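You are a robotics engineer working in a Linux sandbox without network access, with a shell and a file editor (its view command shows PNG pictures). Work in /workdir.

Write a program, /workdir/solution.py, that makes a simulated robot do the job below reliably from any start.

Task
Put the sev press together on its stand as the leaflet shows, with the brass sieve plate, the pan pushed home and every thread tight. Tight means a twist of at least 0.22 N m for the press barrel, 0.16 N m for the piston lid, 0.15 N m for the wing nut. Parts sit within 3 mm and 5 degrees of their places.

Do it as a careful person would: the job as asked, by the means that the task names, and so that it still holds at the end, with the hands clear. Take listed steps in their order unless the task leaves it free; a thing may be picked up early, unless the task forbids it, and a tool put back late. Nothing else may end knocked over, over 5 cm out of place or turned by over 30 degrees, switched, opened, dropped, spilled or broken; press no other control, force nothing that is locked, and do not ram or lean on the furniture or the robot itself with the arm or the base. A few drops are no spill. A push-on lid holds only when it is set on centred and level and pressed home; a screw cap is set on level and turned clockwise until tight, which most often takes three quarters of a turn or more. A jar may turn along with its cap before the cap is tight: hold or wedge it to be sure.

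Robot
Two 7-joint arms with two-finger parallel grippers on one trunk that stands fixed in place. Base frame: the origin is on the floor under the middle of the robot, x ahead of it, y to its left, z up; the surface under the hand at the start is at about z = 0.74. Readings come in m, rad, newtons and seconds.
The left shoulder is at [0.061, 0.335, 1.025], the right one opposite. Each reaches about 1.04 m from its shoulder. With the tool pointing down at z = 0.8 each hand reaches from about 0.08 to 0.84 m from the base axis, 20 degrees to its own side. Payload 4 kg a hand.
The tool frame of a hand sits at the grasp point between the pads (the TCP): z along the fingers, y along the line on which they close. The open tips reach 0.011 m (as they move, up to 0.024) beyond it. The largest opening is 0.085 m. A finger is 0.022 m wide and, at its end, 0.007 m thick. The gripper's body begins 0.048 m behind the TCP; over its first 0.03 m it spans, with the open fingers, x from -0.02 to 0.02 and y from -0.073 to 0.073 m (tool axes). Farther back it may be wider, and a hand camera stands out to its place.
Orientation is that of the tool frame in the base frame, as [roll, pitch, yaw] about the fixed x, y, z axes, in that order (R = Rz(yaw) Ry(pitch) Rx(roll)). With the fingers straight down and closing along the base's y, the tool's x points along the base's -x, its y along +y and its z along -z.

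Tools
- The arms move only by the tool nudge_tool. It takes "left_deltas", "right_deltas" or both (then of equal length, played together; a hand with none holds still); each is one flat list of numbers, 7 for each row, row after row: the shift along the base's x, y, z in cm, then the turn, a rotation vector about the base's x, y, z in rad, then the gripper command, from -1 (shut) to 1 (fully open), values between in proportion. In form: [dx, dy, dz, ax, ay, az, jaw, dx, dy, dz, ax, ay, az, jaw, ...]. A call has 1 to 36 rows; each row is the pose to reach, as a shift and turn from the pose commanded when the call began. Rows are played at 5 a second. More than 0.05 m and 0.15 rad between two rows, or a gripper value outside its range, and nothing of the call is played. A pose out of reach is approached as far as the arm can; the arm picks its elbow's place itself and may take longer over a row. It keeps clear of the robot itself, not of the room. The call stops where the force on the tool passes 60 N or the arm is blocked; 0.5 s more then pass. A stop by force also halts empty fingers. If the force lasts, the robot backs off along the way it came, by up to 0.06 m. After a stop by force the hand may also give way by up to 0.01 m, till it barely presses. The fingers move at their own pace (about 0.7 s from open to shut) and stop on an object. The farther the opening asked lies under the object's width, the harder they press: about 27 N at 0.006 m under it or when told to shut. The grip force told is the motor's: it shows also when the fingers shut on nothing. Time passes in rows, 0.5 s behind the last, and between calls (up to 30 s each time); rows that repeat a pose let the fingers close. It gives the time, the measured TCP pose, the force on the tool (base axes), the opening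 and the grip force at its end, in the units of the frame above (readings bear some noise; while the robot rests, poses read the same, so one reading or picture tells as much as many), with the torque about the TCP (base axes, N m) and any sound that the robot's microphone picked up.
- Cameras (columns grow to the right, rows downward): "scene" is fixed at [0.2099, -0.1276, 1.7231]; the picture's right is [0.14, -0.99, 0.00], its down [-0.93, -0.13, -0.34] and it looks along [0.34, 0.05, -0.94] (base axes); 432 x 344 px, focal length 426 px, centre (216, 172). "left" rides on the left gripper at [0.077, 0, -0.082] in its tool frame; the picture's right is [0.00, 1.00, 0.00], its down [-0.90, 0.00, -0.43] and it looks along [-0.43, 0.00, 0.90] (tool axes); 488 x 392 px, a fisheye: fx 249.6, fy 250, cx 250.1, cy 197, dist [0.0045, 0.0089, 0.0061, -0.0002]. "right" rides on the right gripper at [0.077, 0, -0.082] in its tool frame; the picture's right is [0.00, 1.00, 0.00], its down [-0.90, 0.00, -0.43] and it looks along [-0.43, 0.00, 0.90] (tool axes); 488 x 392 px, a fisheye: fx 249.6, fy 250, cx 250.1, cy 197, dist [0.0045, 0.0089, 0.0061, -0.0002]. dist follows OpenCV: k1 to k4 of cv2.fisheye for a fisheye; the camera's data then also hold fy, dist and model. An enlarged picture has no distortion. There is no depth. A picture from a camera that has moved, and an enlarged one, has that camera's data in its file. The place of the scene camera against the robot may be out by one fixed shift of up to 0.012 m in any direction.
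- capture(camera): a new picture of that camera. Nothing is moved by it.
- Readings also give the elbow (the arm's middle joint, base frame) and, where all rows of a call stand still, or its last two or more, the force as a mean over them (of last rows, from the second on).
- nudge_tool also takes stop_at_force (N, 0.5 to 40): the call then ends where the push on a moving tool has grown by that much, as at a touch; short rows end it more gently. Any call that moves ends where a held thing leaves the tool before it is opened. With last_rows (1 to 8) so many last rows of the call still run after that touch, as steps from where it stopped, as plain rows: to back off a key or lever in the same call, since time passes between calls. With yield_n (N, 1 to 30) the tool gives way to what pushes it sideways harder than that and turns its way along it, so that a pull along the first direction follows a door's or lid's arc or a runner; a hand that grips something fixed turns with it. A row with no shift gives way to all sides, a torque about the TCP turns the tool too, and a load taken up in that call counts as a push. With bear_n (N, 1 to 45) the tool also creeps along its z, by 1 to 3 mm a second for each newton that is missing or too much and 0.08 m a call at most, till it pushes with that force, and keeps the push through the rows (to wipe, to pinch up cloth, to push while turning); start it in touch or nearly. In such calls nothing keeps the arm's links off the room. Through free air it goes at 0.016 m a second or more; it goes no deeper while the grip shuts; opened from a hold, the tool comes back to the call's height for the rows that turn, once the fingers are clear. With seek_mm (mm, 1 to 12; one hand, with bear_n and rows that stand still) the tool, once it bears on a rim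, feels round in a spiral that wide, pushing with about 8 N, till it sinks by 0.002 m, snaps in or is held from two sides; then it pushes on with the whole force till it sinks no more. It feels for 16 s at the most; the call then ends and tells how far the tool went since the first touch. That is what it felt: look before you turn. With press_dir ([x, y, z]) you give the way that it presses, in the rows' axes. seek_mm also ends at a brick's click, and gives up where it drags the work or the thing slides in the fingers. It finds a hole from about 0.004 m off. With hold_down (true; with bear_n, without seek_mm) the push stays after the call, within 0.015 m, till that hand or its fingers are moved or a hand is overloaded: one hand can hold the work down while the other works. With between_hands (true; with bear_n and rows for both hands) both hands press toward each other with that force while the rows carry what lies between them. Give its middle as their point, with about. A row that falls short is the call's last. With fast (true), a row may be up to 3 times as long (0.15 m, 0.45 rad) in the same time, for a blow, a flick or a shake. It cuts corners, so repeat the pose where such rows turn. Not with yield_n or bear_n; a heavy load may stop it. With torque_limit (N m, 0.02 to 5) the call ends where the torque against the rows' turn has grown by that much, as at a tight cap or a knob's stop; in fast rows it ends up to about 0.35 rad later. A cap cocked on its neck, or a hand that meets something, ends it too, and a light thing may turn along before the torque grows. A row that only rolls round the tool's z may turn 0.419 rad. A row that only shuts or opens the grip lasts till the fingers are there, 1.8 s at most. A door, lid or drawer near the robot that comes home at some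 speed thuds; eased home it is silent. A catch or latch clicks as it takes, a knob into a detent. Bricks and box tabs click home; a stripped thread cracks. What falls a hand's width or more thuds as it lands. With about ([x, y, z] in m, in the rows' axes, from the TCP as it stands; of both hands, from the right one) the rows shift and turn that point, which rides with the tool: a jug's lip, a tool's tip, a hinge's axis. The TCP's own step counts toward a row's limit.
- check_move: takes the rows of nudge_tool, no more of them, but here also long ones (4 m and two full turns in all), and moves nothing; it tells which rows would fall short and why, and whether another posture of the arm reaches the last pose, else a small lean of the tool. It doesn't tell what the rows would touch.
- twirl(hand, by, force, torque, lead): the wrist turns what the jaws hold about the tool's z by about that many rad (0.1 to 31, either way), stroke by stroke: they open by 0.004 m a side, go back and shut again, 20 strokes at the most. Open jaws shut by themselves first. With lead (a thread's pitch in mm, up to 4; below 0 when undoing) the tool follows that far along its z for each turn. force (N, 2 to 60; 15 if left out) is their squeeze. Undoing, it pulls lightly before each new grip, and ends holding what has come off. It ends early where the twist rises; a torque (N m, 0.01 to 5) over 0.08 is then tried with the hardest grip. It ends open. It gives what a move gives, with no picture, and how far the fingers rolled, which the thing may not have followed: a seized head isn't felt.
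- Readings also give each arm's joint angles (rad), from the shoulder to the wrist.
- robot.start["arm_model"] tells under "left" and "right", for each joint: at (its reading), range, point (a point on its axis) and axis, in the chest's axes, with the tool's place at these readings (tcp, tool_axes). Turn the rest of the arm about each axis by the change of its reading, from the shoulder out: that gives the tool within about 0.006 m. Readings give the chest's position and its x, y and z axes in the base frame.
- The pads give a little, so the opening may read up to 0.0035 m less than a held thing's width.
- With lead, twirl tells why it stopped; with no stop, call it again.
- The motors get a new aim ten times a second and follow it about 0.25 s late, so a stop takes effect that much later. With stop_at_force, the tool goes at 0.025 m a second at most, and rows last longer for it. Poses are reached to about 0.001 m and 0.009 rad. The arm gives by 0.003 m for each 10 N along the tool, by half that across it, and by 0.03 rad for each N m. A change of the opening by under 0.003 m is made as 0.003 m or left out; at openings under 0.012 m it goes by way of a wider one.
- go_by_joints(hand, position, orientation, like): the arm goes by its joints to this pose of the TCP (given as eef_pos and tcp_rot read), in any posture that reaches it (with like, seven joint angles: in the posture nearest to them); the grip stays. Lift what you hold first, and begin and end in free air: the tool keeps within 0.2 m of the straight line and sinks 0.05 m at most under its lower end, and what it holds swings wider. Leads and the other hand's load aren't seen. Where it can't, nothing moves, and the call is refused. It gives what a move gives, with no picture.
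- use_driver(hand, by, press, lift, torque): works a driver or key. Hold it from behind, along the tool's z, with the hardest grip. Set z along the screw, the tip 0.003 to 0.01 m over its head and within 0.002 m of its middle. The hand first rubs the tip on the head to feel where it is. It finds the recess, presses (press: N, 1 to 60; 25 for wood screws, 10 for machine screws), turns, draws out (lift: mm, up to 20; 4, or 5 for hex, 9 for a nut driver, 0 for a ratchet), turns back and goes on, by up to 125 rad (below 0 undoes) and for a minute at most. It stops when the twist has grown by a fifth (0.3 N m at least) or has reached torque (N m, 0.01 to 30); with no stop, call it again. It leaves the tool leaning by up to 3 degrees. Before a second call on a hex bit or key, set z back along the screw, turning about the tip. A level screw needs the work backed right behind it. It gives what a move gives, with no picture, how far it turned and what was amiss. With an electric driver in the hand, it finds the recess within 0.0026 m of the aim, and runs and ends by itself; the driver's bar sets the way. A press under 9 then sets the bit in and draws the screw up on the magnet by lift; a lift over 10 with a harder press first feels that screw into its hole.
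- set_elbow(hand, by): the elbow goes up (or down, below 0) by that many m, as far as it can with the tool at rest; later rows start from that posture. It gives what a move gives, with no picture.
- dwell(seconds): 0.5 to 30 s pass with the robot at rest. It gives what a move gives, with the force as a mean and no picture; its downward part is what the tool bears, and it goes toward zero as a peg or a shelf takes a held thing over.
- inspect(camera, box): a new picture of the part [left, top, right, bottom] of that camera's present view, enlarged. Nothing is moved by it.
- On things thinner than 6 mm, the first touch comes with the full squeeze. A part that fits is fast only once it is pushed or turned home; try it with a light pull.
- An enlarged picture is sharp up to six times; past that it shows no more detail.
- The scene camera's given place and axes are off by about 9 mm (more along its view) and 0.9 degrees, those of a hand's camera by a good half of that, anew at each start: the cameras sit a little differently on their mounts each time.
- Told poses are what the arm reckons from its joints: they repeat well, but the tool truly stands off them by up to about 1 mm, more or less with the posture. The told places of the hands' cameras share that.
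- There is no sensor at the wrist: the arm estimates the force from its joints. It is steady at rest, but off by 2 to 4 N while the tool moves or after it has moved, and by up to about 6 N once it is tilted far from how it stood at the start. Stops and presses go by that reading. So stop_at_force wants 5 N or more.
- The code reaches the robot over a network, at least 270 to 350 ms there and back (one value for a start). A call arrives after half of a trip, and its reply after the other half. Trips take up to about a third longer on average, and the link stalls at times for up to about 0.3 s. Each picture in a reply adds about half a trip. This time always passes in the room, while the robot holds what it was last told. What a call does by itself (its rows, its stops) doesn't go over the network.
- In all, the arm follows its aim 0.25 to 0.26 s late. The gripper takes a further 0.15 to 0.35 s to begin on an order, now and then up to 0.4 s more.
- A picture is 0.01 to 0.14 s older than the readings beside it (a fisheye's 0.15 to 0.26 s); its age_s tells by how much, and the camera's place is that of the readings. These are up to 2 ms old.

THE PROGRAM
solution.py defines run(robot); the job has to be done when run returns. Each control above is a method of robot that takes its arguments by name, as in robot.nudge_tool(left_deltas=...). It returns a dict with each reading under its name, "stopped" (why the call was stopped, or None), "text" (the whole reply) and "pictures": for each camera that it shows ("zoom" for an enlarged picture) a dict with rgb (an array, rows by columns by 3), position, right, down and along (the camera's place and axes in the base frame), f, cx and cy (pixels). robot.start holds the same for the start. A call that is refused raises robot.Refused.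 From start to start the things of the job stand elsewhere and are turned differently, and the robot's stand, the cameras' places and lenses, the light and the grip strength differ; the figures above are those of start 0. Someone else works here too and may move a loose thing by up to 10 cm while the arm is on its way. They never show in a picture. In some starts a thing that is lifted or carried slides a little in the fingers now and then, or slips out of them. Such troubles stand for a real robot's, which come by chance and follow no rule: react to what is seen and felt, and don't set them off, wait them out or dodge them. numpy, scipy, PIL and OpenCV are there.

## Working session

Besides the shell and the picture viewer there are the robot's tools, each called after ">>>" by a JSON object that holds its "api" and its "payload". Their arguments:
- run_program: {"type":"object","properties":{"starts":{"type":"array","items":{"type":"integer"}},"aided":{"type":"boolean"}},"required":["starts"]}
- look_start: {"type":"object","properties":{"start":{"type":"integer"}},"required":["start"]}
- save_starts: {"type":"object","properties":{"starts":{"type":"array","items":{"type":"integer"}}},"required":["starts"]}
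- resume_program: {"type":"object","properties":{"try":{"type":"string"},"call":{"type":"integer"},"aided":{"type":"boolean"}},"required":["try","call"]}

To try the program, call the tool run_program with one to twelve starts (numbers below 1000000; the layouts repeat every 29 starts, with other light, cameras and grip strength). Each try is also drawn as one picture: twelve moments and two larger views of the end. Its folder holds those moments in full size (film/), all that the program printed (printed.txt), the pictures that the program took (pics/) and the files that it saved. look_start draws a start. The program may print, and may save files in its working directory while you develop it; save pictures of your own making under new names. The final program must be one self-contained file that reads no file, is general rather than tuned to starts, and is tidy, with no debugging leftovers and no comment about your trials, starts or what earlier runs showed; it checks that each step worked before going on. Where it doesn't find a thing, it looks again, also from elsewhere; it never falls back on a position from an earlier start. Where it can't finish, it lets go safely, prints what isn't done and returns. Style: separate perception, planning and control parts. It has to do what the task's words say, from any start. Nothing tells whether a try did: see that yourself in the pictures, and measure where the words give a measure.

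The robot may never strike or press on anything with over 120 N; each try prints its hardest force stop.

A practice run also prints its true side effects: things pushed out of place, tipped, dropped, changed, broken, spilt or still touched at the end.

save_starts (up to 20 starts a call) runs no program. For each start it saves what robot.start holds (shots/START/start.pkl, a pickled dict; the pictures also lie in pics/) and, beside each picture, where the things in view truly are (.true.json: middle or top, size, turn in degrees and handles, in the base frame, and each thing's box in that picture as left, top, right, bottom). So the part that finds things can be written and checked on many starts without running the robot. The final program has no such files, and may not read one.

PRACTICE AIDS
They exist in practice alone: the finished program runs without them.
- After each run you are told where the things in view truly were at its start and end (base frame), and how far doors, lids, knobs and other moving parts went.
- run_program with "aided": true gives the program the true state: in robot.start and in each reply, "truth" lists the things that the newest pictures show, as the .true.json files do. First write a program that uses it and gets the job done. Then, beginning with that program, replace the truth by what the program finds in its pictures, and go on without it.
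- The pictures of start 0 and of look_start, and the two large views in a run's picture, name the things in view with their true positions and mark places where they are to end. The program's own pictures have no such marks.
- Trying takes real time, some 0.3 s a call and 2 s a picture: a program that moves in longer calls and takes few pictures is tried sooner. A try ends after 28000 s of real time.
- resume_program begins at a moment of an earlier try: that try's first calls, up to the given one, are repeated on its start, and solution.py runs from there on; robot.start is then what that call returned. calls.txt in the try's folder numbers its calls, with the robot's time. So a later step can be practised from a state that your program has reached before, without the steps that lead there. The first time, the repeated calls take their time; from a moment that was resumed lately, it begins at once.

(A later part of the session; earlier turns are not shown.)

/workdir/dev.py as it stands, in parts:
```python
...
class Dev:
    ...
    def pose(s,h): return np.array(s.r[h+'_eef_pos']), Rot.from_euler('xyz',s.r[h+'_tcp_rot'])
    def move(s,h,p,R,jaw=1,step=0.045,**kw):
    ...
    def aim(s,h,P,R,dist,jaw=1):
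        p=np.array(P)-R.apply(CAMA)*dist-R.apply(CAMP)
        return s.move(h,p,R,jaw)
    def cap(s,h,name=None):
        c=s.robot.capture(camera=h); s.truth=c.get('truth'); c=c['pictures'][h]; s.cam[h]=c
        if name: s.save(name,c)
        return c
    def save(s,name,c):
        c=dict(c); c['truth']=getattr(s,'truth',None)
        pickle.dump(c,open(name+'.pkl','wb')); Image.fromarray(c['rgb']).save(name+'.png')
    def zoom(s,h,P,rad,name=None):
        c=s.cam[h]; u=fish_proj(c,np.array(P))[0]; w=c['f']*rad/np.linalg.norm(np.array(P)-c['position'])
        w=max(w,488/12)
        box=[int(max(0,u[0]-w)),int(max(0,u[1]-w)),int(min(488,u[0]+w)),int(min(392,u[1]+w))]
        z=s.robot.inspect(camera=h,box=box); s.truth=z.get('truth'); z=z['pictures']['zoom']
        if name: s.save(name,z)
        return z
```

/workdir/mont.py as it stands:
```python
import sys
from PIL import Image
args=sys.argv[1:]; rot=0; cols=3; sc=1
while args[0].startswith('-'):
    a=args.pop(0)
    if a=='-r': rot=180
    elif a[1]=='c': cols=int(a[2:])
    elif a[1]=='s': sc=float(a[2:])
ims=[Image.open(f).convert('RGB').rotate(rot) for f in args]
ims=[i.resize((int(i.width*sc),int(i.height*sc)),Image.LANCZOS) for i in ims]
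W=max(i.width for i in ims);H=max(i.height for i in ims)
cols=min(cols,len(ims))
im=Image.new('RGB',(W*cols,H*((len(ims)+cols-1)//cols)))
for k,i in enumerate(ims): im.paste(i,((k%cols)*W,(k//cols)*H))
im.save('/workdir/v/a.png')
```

View /workdir/v/a.png

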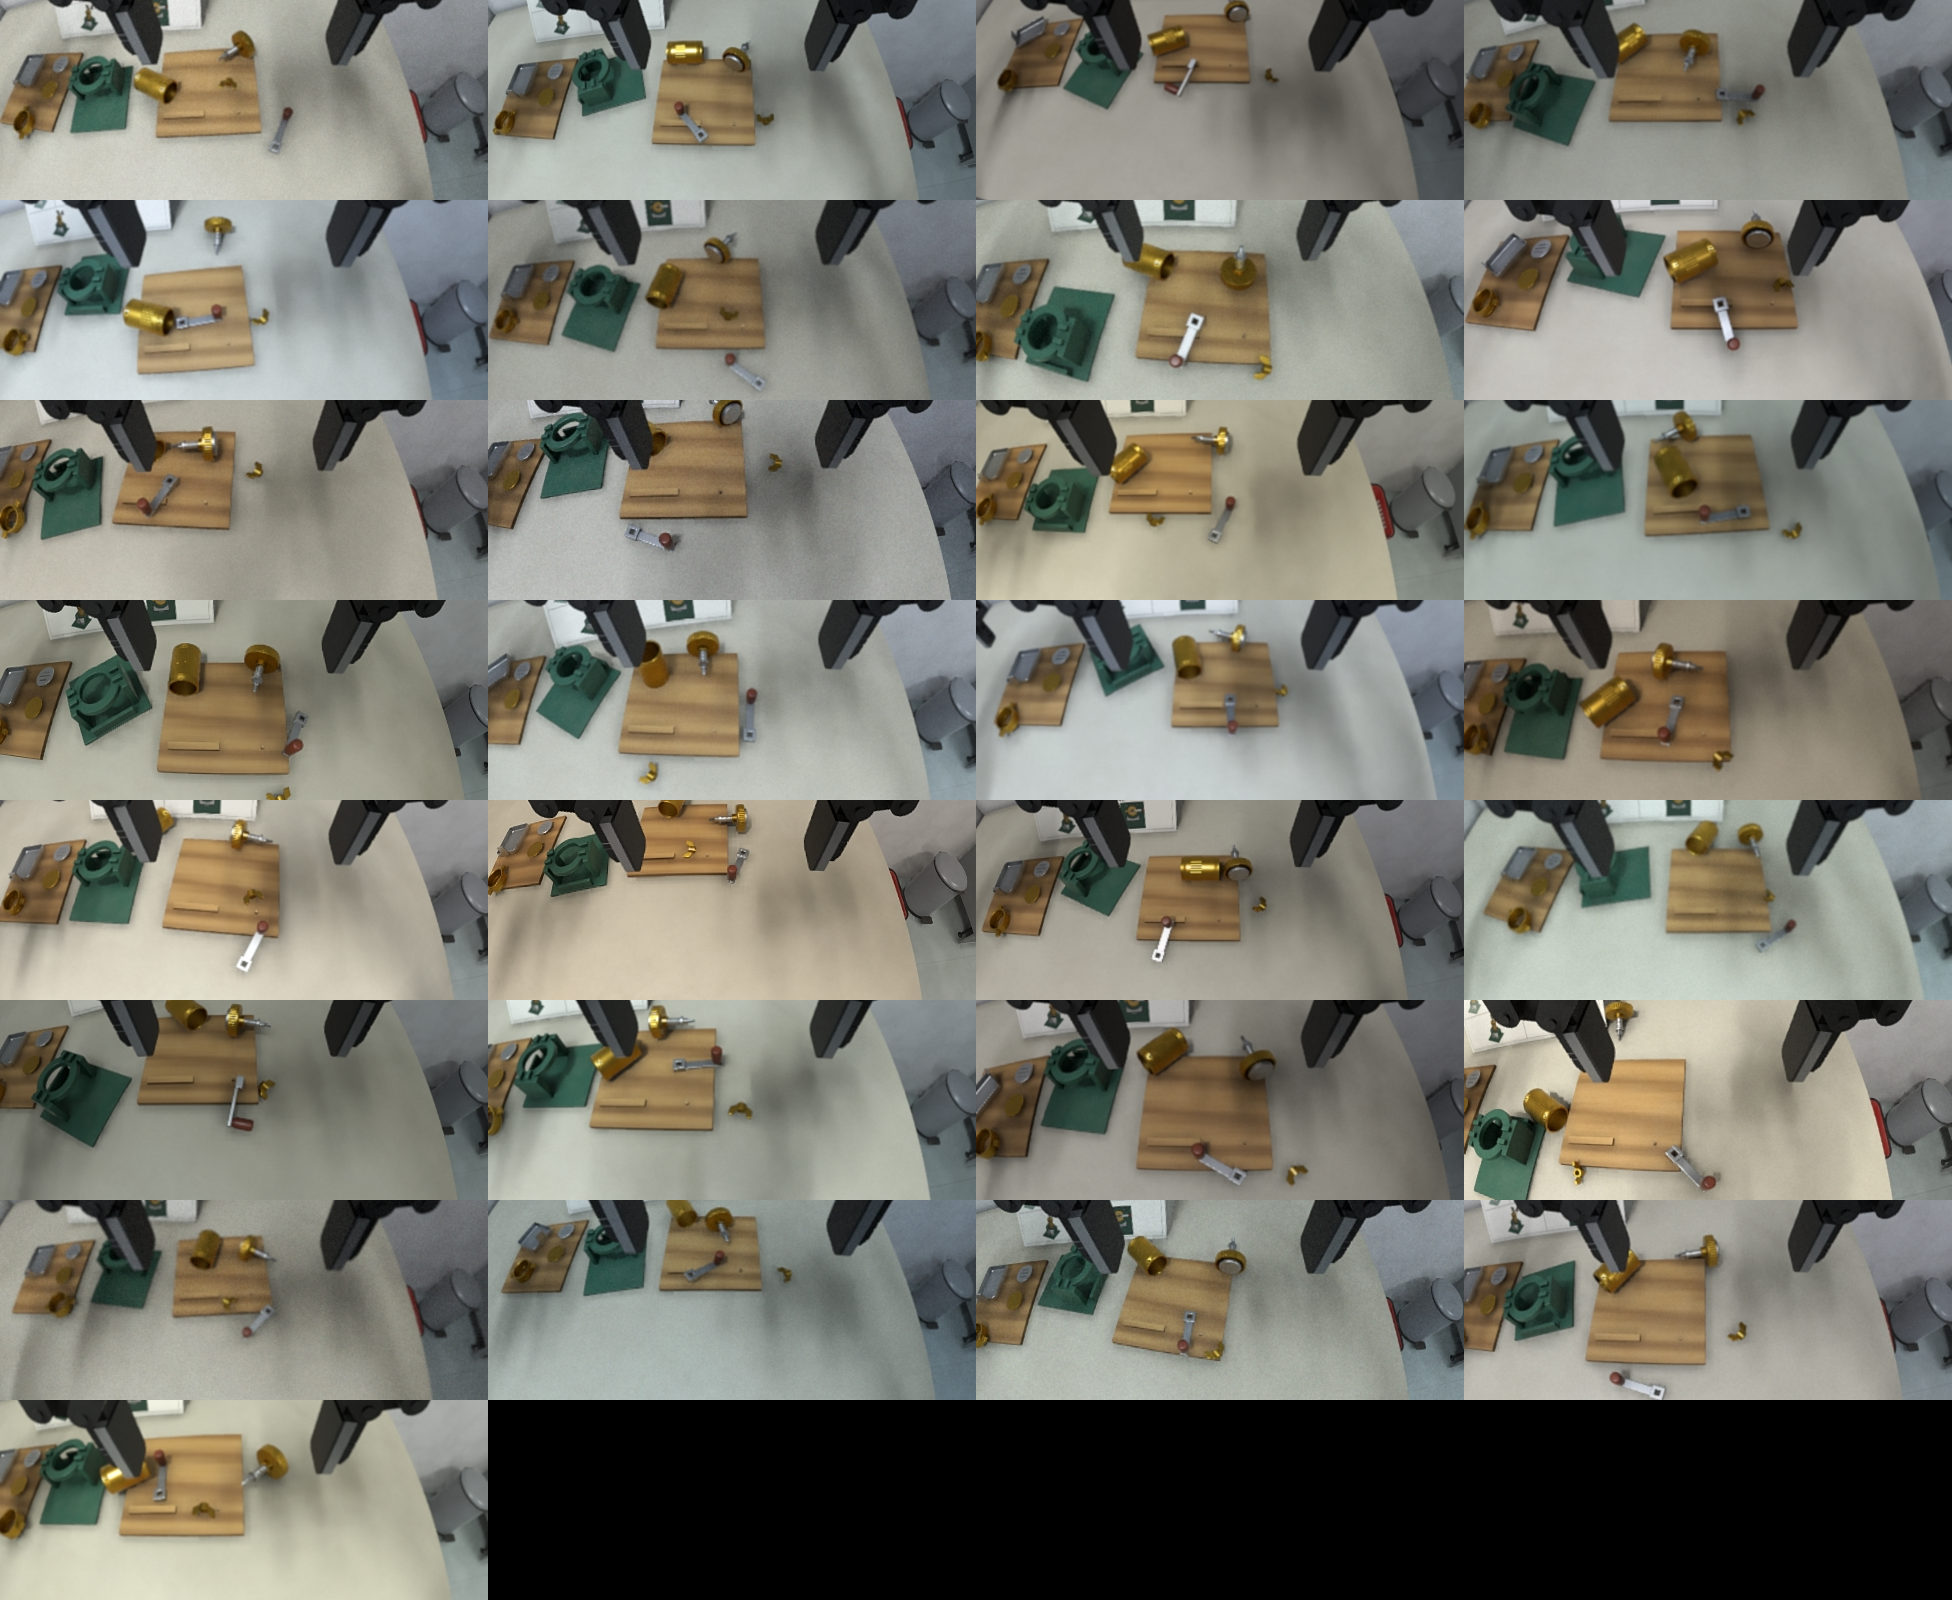

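```bash
cd /workdir; cat > solution.py <<'E'
import sys; sys.path.insert(0,'/workdir')
from dev import *
Z=lambda a:Rot.from_rotvec([0,0,a])
Y=lambda a:Rot.from_rotvec([0,a,0])
def run(robot):
    d=Dev(robot)
    T={t['name']:np.array(t['centre']) for t in robot.start['truth']}
    for h,names in(('left',[('press stand',0.105),('catch pan',0.075),('lugged cup',0.05),('brass sieve plate',0.035)]),('right',[('press stand',0.105),('press barrel',0.055),('piston lid',0.055),('wing nut',0.03),('crank',0.055)])):
        s=1 if h=='right' else -1
        o='left' if h=='right' else 'right'
        d.move(o,[0.40,0.45*s,1.1],D)
        for n,rad in names:
            k=n.split()[-1]
            Rs=[Y(0.1)*D,Y(-0.65)*D,Z(s*0.9)*Y(-0.6)*D]
            if k=='stand': Rs+=[Z(s*0.8)*D,Z(s*1.6)*D,Z(-s*0.3)*Y(-0.2)*D] if h=='right' else [Z(-0.3)*D,Z(0.8)*D,Z(1.6)*D,Z(2.4)*D]
            for i,R in enumerate(Rs):
                d.aim(h,T[n],R,0.27 if k=='stand' else 0.22)
                d.r=robot.dwell(seconds=0.5)
                d.cap(h); d.zoom(h,T[n],rad,f'{h[0]}{k}{i}')
                d.move(h,d.pose(h)[0]+[0,0,0.06],d.pose(h)[1])
            d.move(h,[0.45,-0.2*s,1.0],D)
        d.move(h,[0.38,-0.3*s,0.95],D)
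        for j,jaw in enumerate([1,0.4,-0.2,-1]):
            d.move(h,[0.38,-0.3*s,0.95],D,jaw); d.r=robot.dwell(seconds=1)
            print(h,jaw,d.r[h+'_opening'])
            c=d.cap(h,f'{h[0]}fingf{j}'); c['tool']=d.pose(h); c['opening']=d.r[h+'_opening']; d.save(f'{h[0]}fingf{j}',c)
            z=robot.inspect(camera=h,box=[120,130,380,390])['pictures']['zoom']; z['tool']=d.pose(h); z['opening']=d.r[h+'_opening']; d.save(f'{h[0]}fing{j}',z)
        d.move(h,[0.40,-0.45*s,1.1],D)
    # the right hand seen by the left camera
    d.move('right',[0.45,-0.12,0.88],D)
    d.move('left',[0.45,0.18,1.0],Z(-1.57)*Y(-0.95)*D)
    for j,(R,jaw) in enumerate([(D,1),(Z(1.57)*D,1),(Z(1.57)*D,-0.2),(Z(1.57)*D,-1)]):
        d.move('right',[0.45,-0.12,0.88],R,jaw); d.r=robot.dwell(seconds=1)
        d.cap('left'); z=d.zoom('left',[0.45,-0.12,0.98],0.14); z['tool']=d.pose('right'); d.save(f'hand{j}',z)
E
```

```text
(no output)
```

>>> {"api": "run_program", "payload": {"starts": [0], "aided": true}}

```text
start 0: the program ran to its end; ended at 312 s after 235 calls; force stops 0; side effects: none; picture: runs/007_start0/film.png
truly, at the start (base frame, m): press stand middle [0.583, -0.035, 0.777], turned -85.0 degrees; catch pan middle [0.666, 0.234, 0.771], turned -95.0 degrees; lugged cup middle [0.514, 0.175, 0.762], turned -169.0 degrees; brass sieve plate middle [0.603, 0.124, 0.759], turned -95.0 degrees; crank middle [0.507, -0.415, 0.759], turned -22.0 degrees; press barrel middle [0.593, -0.174, 0.775], turned 136.0 degrees; piston lid middle [0.672, -0.327, 0.779], turned -161.0 degrees; wing nut middle [0.605, -0.317, 0.757], turned -98.0 degrees; barrel board middle [0.602, -0.274, 0.748], turned -87.0 degrees; cup and plate board middle [0.619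, 0.183, 0.749], turned -95.0 degrees; steel slot plate middle [0.678, 0.118, 0.759], turned -95.0 degrees
truly, at the end (base frame, m): press stand middle [0.583, -0.035, 0.777], turned -85.0 degrees; catch pan middle [0.666, 0.234, 0.771], turned -95.0 degrees; lugged cup middle [0.514, 0.175, 0.762], turned -169.0 degrees; brass sieve plate middle [0.603, 0.124, 0.759], turned -95.0 degrees; crank middle [0.507, -0.415, 0.759], turned -22.0 degrees; press barrel middle [0.593, -0.174, 0.775], turned 136.0 degrees; piston lid middle [0.672, -0.327, 0.779], turned -161.0 degrees; wing nut middle [0.605, -0.317, 0.757], turned -98.0 degrees; barrel board middle [0.602, -0.274, 0.748], turned -87.0 degrees; cup and plate board middle [0.619, 0.183, 0.749], turned -95.0 degrees; steel slot plate middle [0.678, 0.118, 0.759], turned -95.0 degrees
.2]
left_ft_torque: [-0.29, 0.28, 0.13]
left_opening: 0.085
left_grasp_force: 0.1
left_joint angles: [0.478, 0.147, 0.965, 1.583, 3.023, -1.478, 0.49]
left_elbow: [0.123, 0.307, 1.4
right -0.2 0.0338
short 0.02903859500733466 clock: 283.1
left_eef_pos: [0.4002, 0.4497, 1.1]
left_tcp_rot: [-3.141, -0.003, -3.14]
left_contact_force: [1.0, 1.4, 0.1]
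left_ft_torque: [-0.3, 0.23, 0.15]
left_opening: 0.085
left_grasp_force: 0.1
left_joint angles: [0.478, 0.147, 0.963, 1.583, 3.023, -1.478, 0.49]
left_elbow: [0.123, 0.307, 1.44
right -1 0.0
short 0.17380946464447788 clock: 288.3
left_eef_pos: [0.4002, 0.4497, 1.1]
left_tcp_rot: [-3.141, -0.003, -3.14]
left_contact_force: [0.2, 2.2, 0.8]
left_ft_torque: [-0.45, 0.06, 0.16]
left_opening: 0.0853
left_grasp_force: 0.1
left_joint angles: [0.478, 0.147, 0.963, 1.583, 3.023, -1.478, 0.49]
left_elbow: [0.123, 0.307, 1.
short 0.1744376392869383 clock: 289.6
left_eef_pos: [0.4001, 0.4498, 1.1001]
left_tcp_rot: [-3.141, -0.003, -3.14]
left_contact_force: [-0.9, 1.4, 0.7]
left_ft_torque: [-0.31, -0.05, 0.03]
left_opening: 0.0853
left_grasp_force: 0.0
left_joint angles: [0.478, 0.147, 0.963, 1.583, 3.023, -1.477, 0.49]
left_elbow: [0.123, 0.30
short 0.1541541112004477 clock: 294.5
left_eef_pos: [0.4502, 0.18, 0.9997]
left_tcp_rot: [3.135, 0.946, 1.566]
left_contact_force: [1.5, 4.3, 1.3]
left_ft_torque: [-0.21, -0.03, -0.06]
left_opening: 0.0853
left_grasp_force: 0.2
left_joint angles: [0.192, 0.494, 0.625, 1.932, 2.047, -1.534, 2.506]
left_elbow: [0.26, 0.2979, 
short 0.13554947436268425 clock: 298.9
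left_eef_pos: [0.4502, 0.1801, 1.0]
left_tcp_rot: [3.133, 0.946, 1.564]
left_contact_force: [2.3, 4.7, 1.4]
left_ft_torque: [-0.24, 0.01, -0.23]
left_opening: 0.085
left_grasp_force: 0.0
left_joint angles: [0.192, 0.492, 0.625, 1.932, 2.047, -1.534, 2.506]
left_elbow: [0.26, 0.2979, 1.3
short 0.12322487573538064 clock: 303.6
left_eef_pos: [0.4502, 0.1801, 0.9999]
left_tcp_rot: [3.133, 0.946, 1.564]
left_contact_force: [2.9, 4.7, 1.9]
left_ft_torque: [-0.18, 0.06, -0.3]
left_opening: 0.085
left_grasp_force: 0.0
left_joint angles: [0.192, 0.492, 0.625, 1.932, 2.047, -1.534, 2.506]
left_elbow: [0.26, 0.2979, 1
short 0.11136812829530719 clock: 308.4
left_eef_pos: [0.4502, 0.18, 0.9999]
left_tcp_rot: [3.133, 0.946, 1.564]
left_contact_force: [2.1, 5.4, 2.8]
left_ft_torque: [-0.1, 0.0, -0.2]
left_opening: 0.085
left_grasp_force: 0.1
left_joint angles: [0.192, 0.492, 0.625, 1.932, 2.047, -1.534, 2.506]
left_elbow: [0.26, 0.2979, 1.393
```

```bash
cd /workdir/runs/007_start0; grep -A0 -E "^(short|STOP|left |right )" printed.txt | cut -c1-60; grep "right_joint" printed.txt | tail -3; python3 ../../mont.py -r -c5 -s0.7 lstand?.png rstand?.png lpan?.png lcup?.png lplate?.png rbarrel?.png rlid?.png 
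```

```text
left 1 0.0853
left 0.4 0.059
left -0.2 0.0346
left -1 0.0
short 0.04035834756616249 clock: 147.3
--
short 0.04945361463027753 clock: 150.9
--
short 0.037195708507253074 clock: 152.8
--
short 0.02928754001277688 clock: 168.4
--
short 0.02650748589042954 clock: 169.8
--
short 0.049006224094496446 clock: 173.4
--
short 0.04137293440827302 clock: 175.5
--
short 0.030214069570317848 clock: 179.3
--
short 0.07917992169735959 clock: 225.2
--
short 0.1252679389499952 clock: 226.3
--
short 0.06724031528777955 clock: 245.6
--
short 0.09373330140879968 clock: 247.1
--
short 0.030220507776428537 clock: 253.4
--
short 0.07405950310392315 clock: 266.2
--
short 0.04040309394093477 clock: 267.6
--
short 0.036324096685258406 clock: 268.6
--
right 1 0.0853
short 0.033709642537410586 clock: 273.4
--
right 0.4 0.059
short 0.03191817663965158 clock: 278.2
--
right -0.2 0.0338
short 0.02903859500733466 clock: 283.1
--
right -1 0.0
short 0.17380946464447788 clock: 288.3
--
short 0.1744376392869383 clock: 289.6
--
short 0.1541541112004477 clock: 294.5
--
short 0.13554947436268425 clock: 298.9
--
short 0.12322487573538064 clock: 303.6
--
short 0.11136812829530719 clock: 308.4
```

View /workdir/v/a.png

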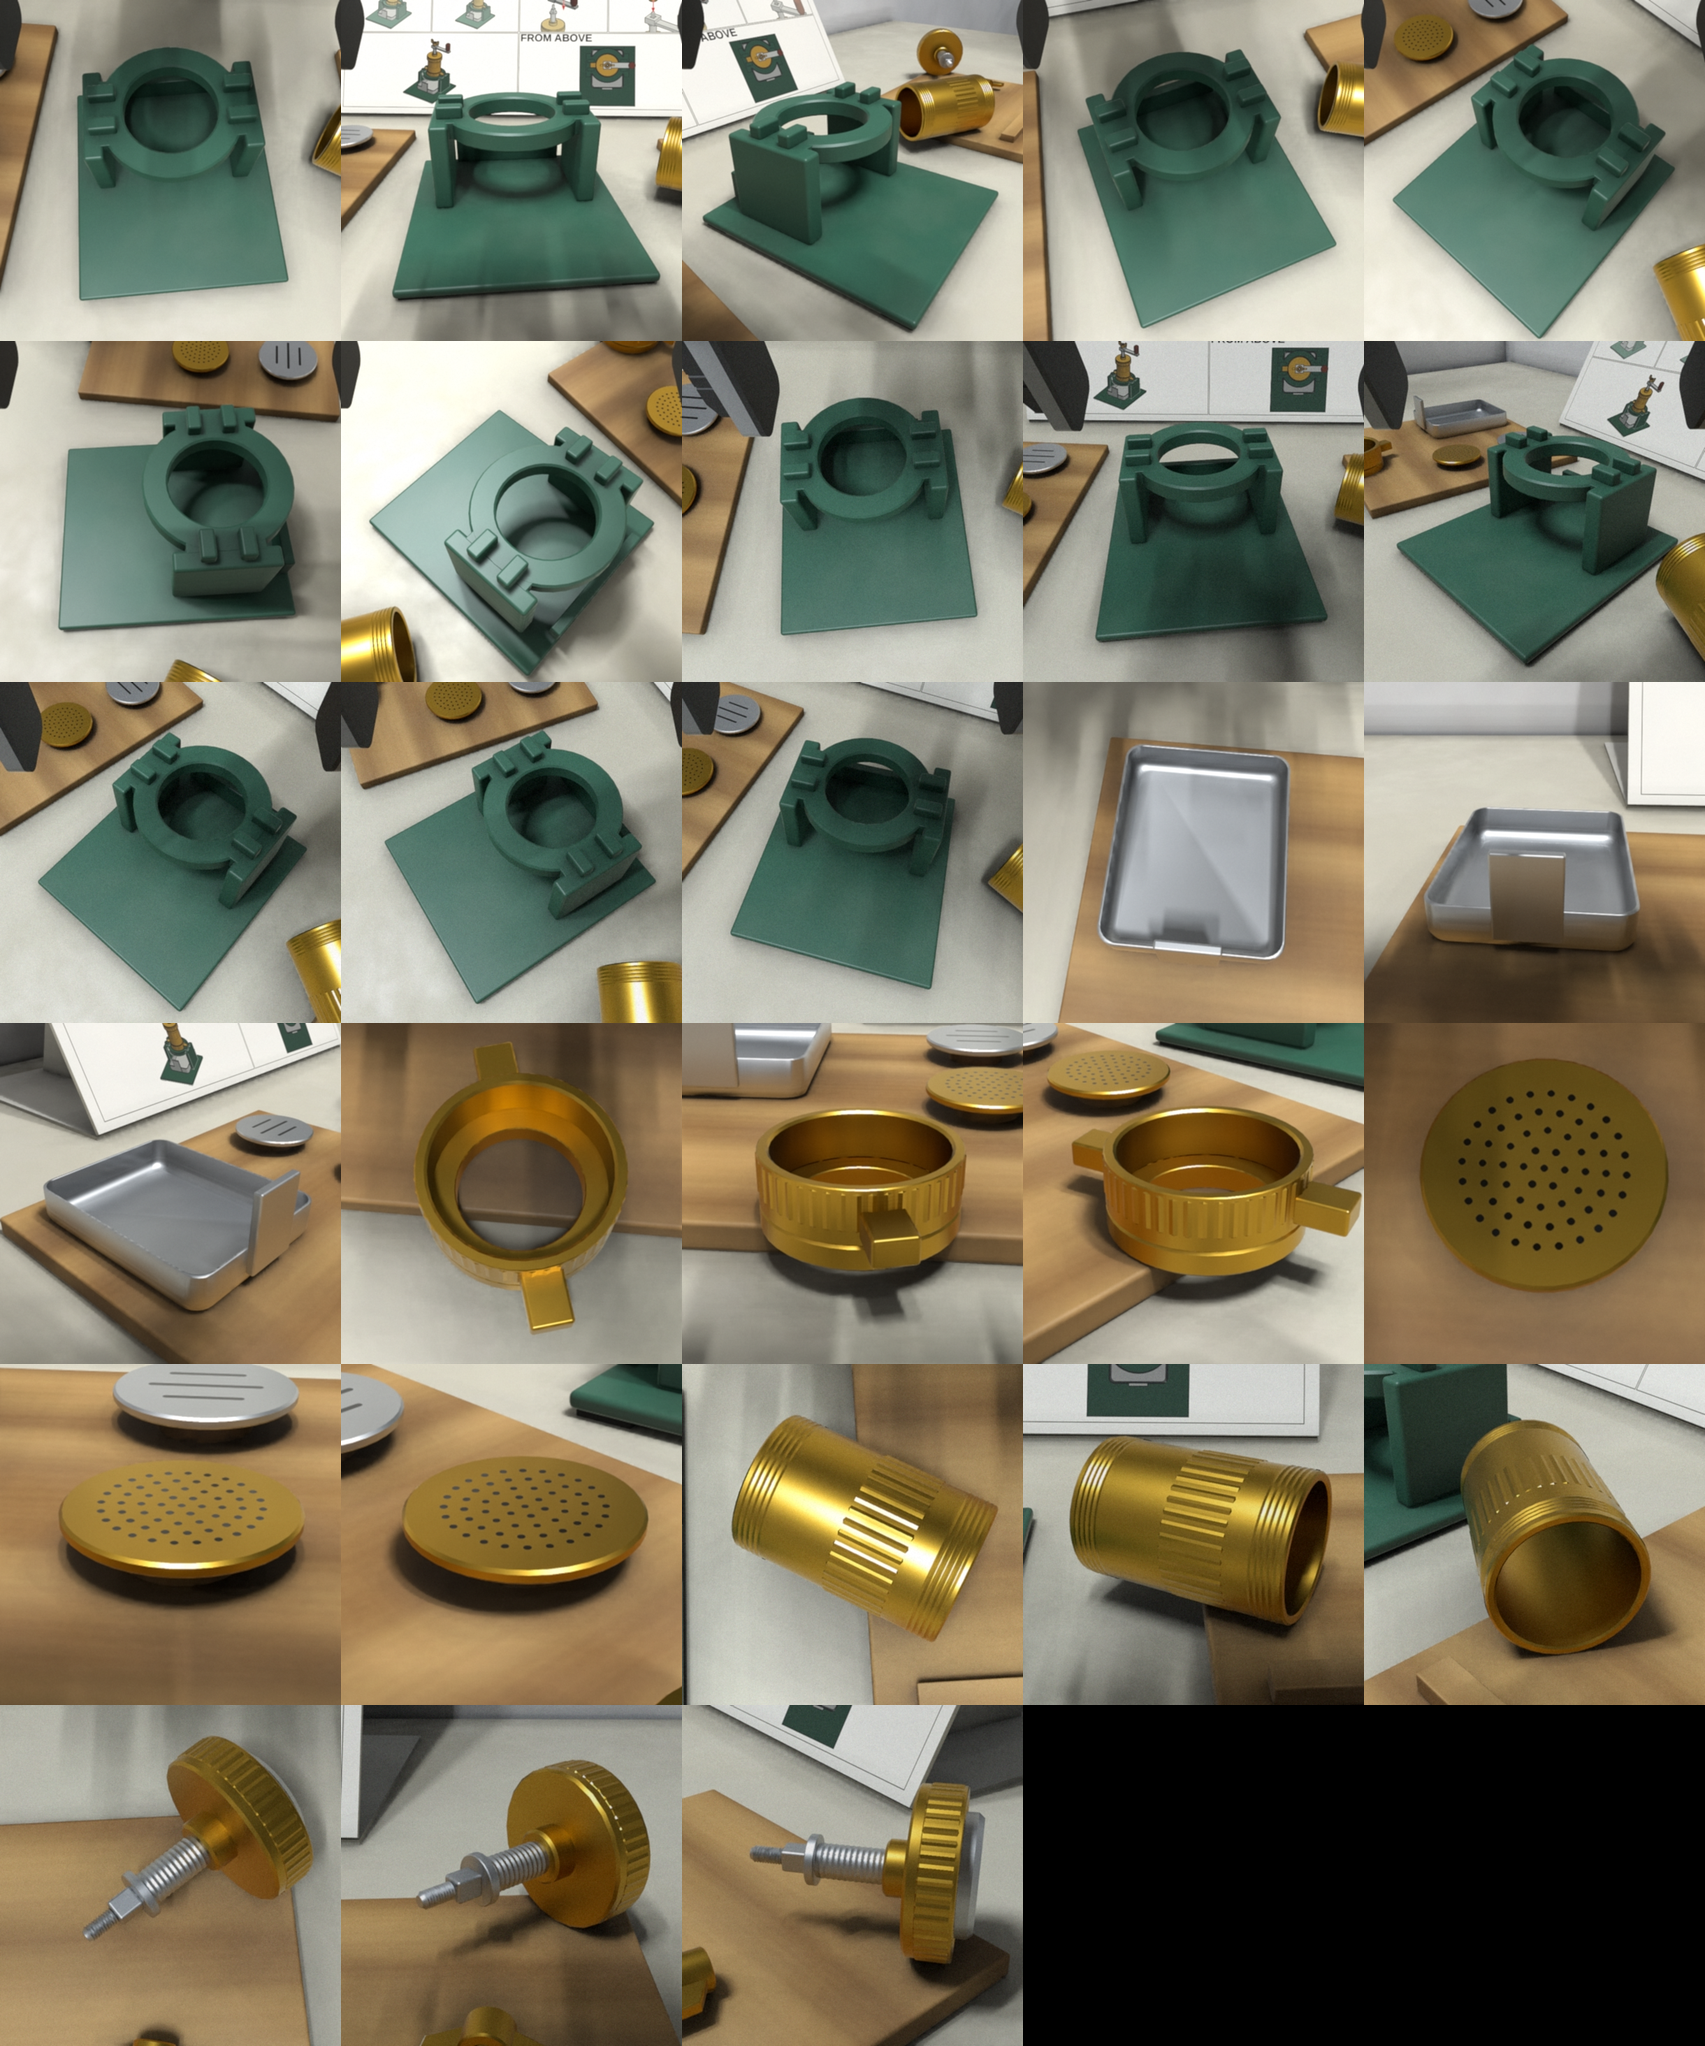

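```bash
cd /workdir/runs/007_start0; python3 ../../mont.py -c4 -s0.9 lfing?.png hand?.png; python3 -c "
import pickle
for j in range(4): 
  z=pickle.load(open(f'hand{j}.pkl','rb')); print(z['tool'][0],z['tool'][1].as_euler('xyz'))"
```

```text
[ 0.4161 -0.2535  0.9498] [ 3.04   0.042 -3.103]
[ 0.4206 -0.237   0.9411] [ 3.032  0.051 -2.89 ]
[ 0.4226 -0.2265  0.9357] [ 3.026  0.058 -2.761]
[ 0.4245 -0.2165  0.9294] [ 3.021  0.075 -2.628]
```

View /workdir/v/a.png

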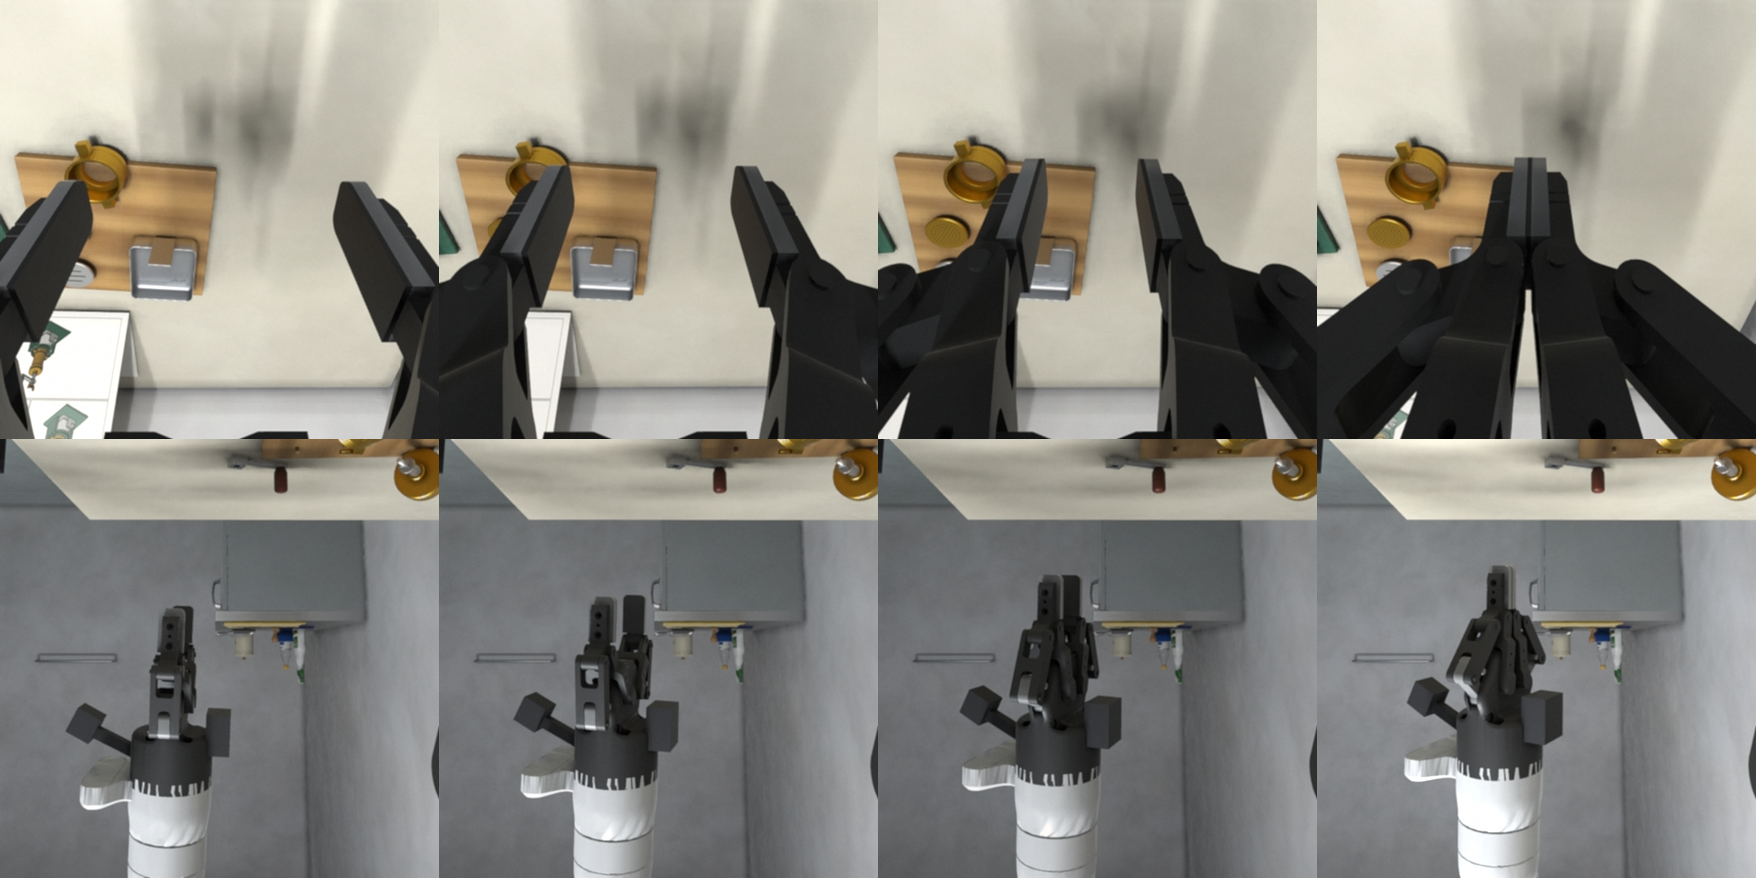

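```bash
cd /workdir; cat > solution.py <<'E'
import sys; sys.path.insert(0,'/workdir')
from dev import *
Z=lambda a:Rot.from_rotvec([0,0,a])
Y=lambda a:Rot.from_rotvec([0,a,0])
def show(r,h):
    print({k:v for k,v in r.items() if (k.startswith(h) or k in('clock','stopped'))})
def run(robot):
    d=Dev(robot)
    d.r=robot.go_by_joints(hand='right',position=[0.45,-0.25,1.05],orientation=[np.pi,0,np.pi],like=[-0.3,0.5,-0.9,1.4,0.4,1.4,2.5]); show(d.r,'right')
    d.move('left',[0.45,0.22,1.0],Z(-1.57)*Y(-0.95)*D); show(d.r,'left')
    for j,(R,jaw) in enumerate([(D,1),(Z(-1.57)*D,1),(Z(-1.57)*D,-0.2),(Z(-1.57)*D,-1)]):
        d.move('right',[0.42,-0.12,0.86],R,jaw); d.r=robot.dwell(seconds=1); show(d.r,'right')
        d.cap('left'); z=d.zoom('left',[0.42,-0.12,0.96],0.13); z['tool']=d.pose('right'); d.save(f'hand{j}',z)
    d.move('left',[0.40,0.40,1.05],D)
    f=np.radians(-175); F=np.array([np.cos(f),np.sin(f),0]); c=np.array([0.583,-0.035,0])-0.0265*F
    R=Z(np.radians(5-90))*D
    g=c+0.0365*F
    d.move('right',g+[0,0,0.90],R,-0.3); d.r=robot.dwell(seconds=1)
    d.move('right',g+[0,0,0.812],R,-0.3); show(d.r,'right')
    d.move('right',g+[0,0,0.812],R,-1); d.r=robot.dwell(seconds=1); show(d.r,'right')
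    d.move('right',g+[0,0,0.83],R,-1,step=0.005); d.r=robot.dwell(seconds=1); show(d.r,'right')
    d.move('right',g+[-0.12,0,0.83],R,-1,step=0.01)
    R=Z(-0.8)*R
    d.move('right',g+[-0.12,0,0.83],R,-1,step=0.01)
    d.move('right',g+[-0.12,0,0.812],R,-1,step=0.005); show(d.r,'right')
    d.move('right',g+[-0.12,0,0.812],R,-0.3)
    d.move('right',g+[-0.12,0,1.0],R,-0.3)
    print(robot.check_move(right_deltas=[10,0,0,0,0,0,1, 60,0,0,0,0,0,1]))
E
```

```text
(no output)
```

>>> {"api": "run_program", "payload": {"starts": [0], "aided": true}}

```text
start 0: the program ran to its end; ended at 57 s after 32 calls; force stops 0; side effects: none; picture: runs/008_start0/film.png
truly, at the start (base frame, m): press stand middle [0.583, -0.035, 0.777], turned -85.0 degrees; catch pan middle [0.666, 0.234, 0.771], turned -95.0 degrees; lugged cup middle [0.514, 0.175, 0.762], turned -169.0 degrees; brass sieve plate middle [0.603, 0.124, 0.759], turned -95.0 degrees; crank middle [0.507, -0.415, 0.759], turned -22.0 degrees; press barrel middle [0.593, -0.174, 0.775], turned 136.0 degrees; piston lid middle [0.672, -0.327, 0.779], turned -161.0 degrees; wing nut middle [0.605, -0.317, 0.757], turned -98.0 degrees; barrel board middle [0.602, -0.274, 0.748], turned -87.0 degrees; cup and plate board middle [0.619, 0.183, 0.749], turned -95.0 degrees; steel slot plate middle [0.678, 0.118, 0.759], turned -95.0 degrees
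truly, at the end (base frame, m): press stand middle [0.52, -0.036, 0.777], turned -85.0 degrees; catch pan middle [0.666, 0.234, 0.771], turned -95.0 degrees; lugged cup middle [0.514, 0.175, 0.762], turned -169.0 degrees; brass sieve plate middle [0.603, 0.124, 0.759], turned -95.0 degrees; crank middle [0.507, -0.415, 0.759], turned -22.0 degrees; press barrel middle [0.593, -0.174, 0.775], turned 136.0 degrees; piston lid middle [0.672, -0.327, 0.779], turned -161.0 degrees; wing nut middle [0.605, -0.317, 0.757], turned -98.0 degrees; cup and plate board middle [0.619, 0.183, 0.749], turned -95.0 degrees; steel slot plate middle [0.678, 0.118, 0.759], turned -95.0 degrees; barrel board middle [0.602, -0.274, 0.748], turned -87.0 degrees; press leaflet middle [0.873, -0.041, 0.873], turned -92.0 degrees
s': [0.4528, -0.0358, 0.812], 'right_tcp_rot': [-3.14, -0.003, 0.857], 'right_contact_force': [0.0, -0.1, 0.1], 'right_ft_torque': [0.01, 0.04, -0.07], 'right_opening': 0.0, 'right_grasp_force': 21.9, 'right_joint angles': [0.56, 0.707, -0.126, 1.667, 0.113, 0.773, 0.12], 'right_elbow': [0.2939, -0.1899, 1.345], "right joints allow a turn about the tool's z of": [4.189, -3.665]}
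{'stopped': None, 'text': 'right hand would fall short: row 2 (row 2: joint 4 at its end (1 is at the shoulder); short by 0.383 m and 0.0 rad; no clear posture reaches the last pose from here)', 'right hand would fall short': 'row 2 (row 2: joint 4 at its end (1 is at the shoulder); short by 0.383 m and 0.0 rad; no clear posture reaches the last pose from here)', 'truth': [{'name': 'press stand', 'centre': [0.52, -0.036, 0.777], 'size': [0.14, 0.155, 0.074], 'yaw': -85.0, 'tilt': 0, 'foot_top_z': [0.74, 0.814]}, {'name': 'catch pan', 'centre': [0.666, 0.234, 0.771], 'size': [0.081, 0.104, 0.042], 'yaw': -95.0, 'tilt': 0, 'foot_top_z': [0.75, 0.792]}, {'name': 'lugged cup', 'centre': [0.514, 0.175, 0.762], 'size': [0.086, 0.058, 0.024], 'yaw': -169.0, 'tilt': 0, 'foot_top_z': [0.75, 0.774]}, {'name': 'brass sieve plate', 'centre': [0.603, 0.124, 0.759], 'size': [0.049, 0.049, 0.003], 'yaw': -95.0, 'tilt': 0, 'foot_top_z': [0.758, 0.761]}, {'name': 'crank', 'centre': [0.507, -0.415, 0.759], 'size': [0.081, 0.02, 0.038], 'yaw': -22.0, 'tilt': 0, 'foot_top_z': [0.74, 0.778]}, {'name': 'press barrel', 'centre': [0.593, -0.174, 0.775], 'size': [0.05, 0.05, 0.075], 'yaw': 136.0, 'tilt': 90, 'foot_top_z': [0.75, 0.8]}, {'name': 'piston lid', 'centre': [0.672, -0.327, 0.779], 'size': [0.059, 0.059, 0.08], 'yaw': -161.0, 'tilt': 90, 'foot_top_z': [0.75, 0.809]}, {'name': 'wing nut', 'centre': [0.605, -0.317, 0.757], 'size': [0.036, 0.015, 0.021], 'yaw': -98.0, 'tilt': 90, 'foot_top_z': [0.75, 0.765]}, {'name': 'cup and plate board', 'centre': [0.619, 0.183, 0.749], 'size': [0.22, 0.22, 0.018], 'yaw': -95.0, 'tilt': 0, 'foot_top_z': [0.74, 0.758]}, {'name': 'steel slot plate', 'centre': [0.678, 0.118, 0.759], 'size': [0.049, 0.049, 0.003], 'yaw': -95.0, 'tilt': 0, 'foot_top_z': [0.758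, 0.761]}, {'name': 'barrel board', 'centre': [0.602, -0.274, 0.748], 'size': [0.2, 0.2, 0.017], 'yaw': -87.0, 'tilt': 0, 'foot_top_z': [0.74, 0.757]}, {'name': 'press leaflet', 'centre': [0.873, -0.041, 0.873], 'size': [0.42, 0.193, 0.265], 'yaw': -92.0, 'tilt': 0, 'foot_top_z': [0.74, 1.005]}], 'pictures': {}}
```

```bash
cd /workdir/runs/008_start0; cut -c1-420 printed.txt | sed 's/right_//g' | head -20; cat calls.txt | tr '\n' ';'; python3 ../../mont.py -c4 -r hand?.png
```

```text
{'stopped': None, 'clock': 7.4, 'eef_pos': [0.4501, -0.2498, 1.0501], 'tcp_rot': [3.138, -0.001, -3.138], 'contact_force': [0.1, 0.3, 0.7], 'ft_torque': [-0.03, -0.06, -0.11], 'opening': 0.0853, 'grasp_force': 0.0, 'joint angles': [-0.49, 0.361, -0.962, 1.567, 0.297, 1.37, 2.644], 'elbow': [0.1831, -0.4049, 1.42]}
STOPPED stopped in row 9 (left hand): the arm was blocked (upper arm on something outside); the commanded pose is now the measured one
short 0.07291405900099107 clock: 11.5
left_eef_pos: [0.4486, 0.1615, 1.0435]
left_tcp_rot: [-2.937, 0.529, 2.347]
left_contact_force: [1.5, 3.0, 3.1]
left_ft_torque: [-0.29, 0.22, -0.1]
left_opening: 0.0853
left_grasp_force: 0.1
left_joint angles: [-0.962, 0.794, -1.792, 1.895, 0.648, 0.944, 3.042]
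left_elbow: [0.2182, 0.579
{'stopped': 'stopped in row 9 (left hand): the arm was blocked (upper arm on something outside); the commanded pose is now the measured one', 'clock': 11.5, 'left_eef_pos': [0.4486, 0.1615, 1.0435], 'left_tcp_rot': [-2.937, 0.529, 2.347], 'left_contact_force': [1.5, 3.0, 3.1], 'left_ft_torque': [-0.29, 0.22, -0.1], 'left_opening': 0.0853, 'left_grasp_force': 0.1, 'left_joint angles': [-0.962, 0.794, -1.792, 1.895, 0.
{'stopped': None, 'clock': 15.4, 'eef_pos': [0.42, -0.1198, 0.86], 'tcp_rot': [3.138, 0.0, -3.138], 'contact_force': [-0.2, 0.6, 0.6], 'mean force': [-0.25, 0.5, 0.59], 'ft_torque': [-0.04, -0.11, -0.1], 'opening': 0.0853, 'grasp_force': 0.1, 'joint angles': [0.005, 0.63, -0.771, 1.864, 0.56, 0.876, 2.093], 'elbow': [0.3041, -0.3358, 1.3671]}
{'stopped': None, 'clock': 21.6, 'eef_pos': [0.4203, -0.12, 0.861], 'tcp_rot': [-3.136, -0.002, 1.573], 'contact_force': [-0.3, 1.1, -0.4], 'mean force': [-0.3, 1.09, -0.37], 'ft_torque': [-0.07, -0.21, -0.14], 'opening': 0.0853, 'grasp_force': 0.0, 'joint angles': [0.271, 0.524, -0.354, 1.868, 0.239, 0.794, 0.822], 'elbow': [0.263, -0.28, 1.3899]}
{'stopped': None, 'clock': 26.1, 'eef_pos': [0.4192, -0.1203, 0.8597], 'tcp_rot': [3.136, 0.002, 1.573], 'contact_force': [0.4, 0.9, 0.4], 'mean force': [0.4, 0.92, 0.38], 'ft_torque': [-0.08, 0.04, -0.06], 'opening': 0.0346, 'grasp_force': 0.1, 'joint angles': [0.281, 0.52, -0.347, 1.88, 0.248, 0.78, 0.808], 'elbow': [0.2611, -0.2779, 1.391]}
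{'stopped': None, 'clock': 30.6, 'eef_pos': [0.4205, -0.1201, 0.8595], 'tcp_rot': [-3.138, 0.001, 1.564], 'contact_force': [-0.8, 0.2, 0.6], 'mean force': [-0.77, 0.24, 0.59], 'ft_torque': [-0.04, -0.05, -0.13], 'opening': 0.0, 'grasp_force': 19.4, 'joint angles': [0.279, 0.527, -0.347, 1.869, 0.243, 0.792, 0.808], 'elbow': [0.2632, -0.2781, 1.3901]}
STOPPED stopped in row 4 (left hand): the arm was blocked (upper arm on something outside); the commanded pose is now the measured one
short 0.1922137612139152 clock: 34.2
left_eef_pos: [0.4303, 0.2102, 1.048]
left_tcp_rot: [-2.967, 0.382, 2.513]
1 7.4 s go_by_joints;2 11.5 s nudge_tool;3 13.5 s nudge_tool;4 15.4 s dwell;5 15.7 s capture;6 16.2 s inspect;7 19.7 s nudge_tool;8 21.6 s dwell;9 21.9 s capture;10 22.4 s inspect;11 24.3 s nudge_tool;12 26.1 s dwell;13 26.4 s capture;14 26.9 s inspect;15 28.8 s nudge_tool;16 30.6 s dwell;17 31.0 s capture;18 31.6 s inspect;19 34.2 s nudge_tool;20 36.0 s nudge_tool;21 37.9 s dwell;22 39.2 s nudge_tool;23 40.8 s nudge_tool;24 42.6 s dwell;25 44.5 s nudge_tool;26 46.4 s dwell;27 48.9 s nudge_tool;28 51.0 s nudge_tool;29 52.7 s nudge_tool;30 54.2 s nudge_tool;31 56.3 s nudge_tool;32 56.6 s check_move;
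```

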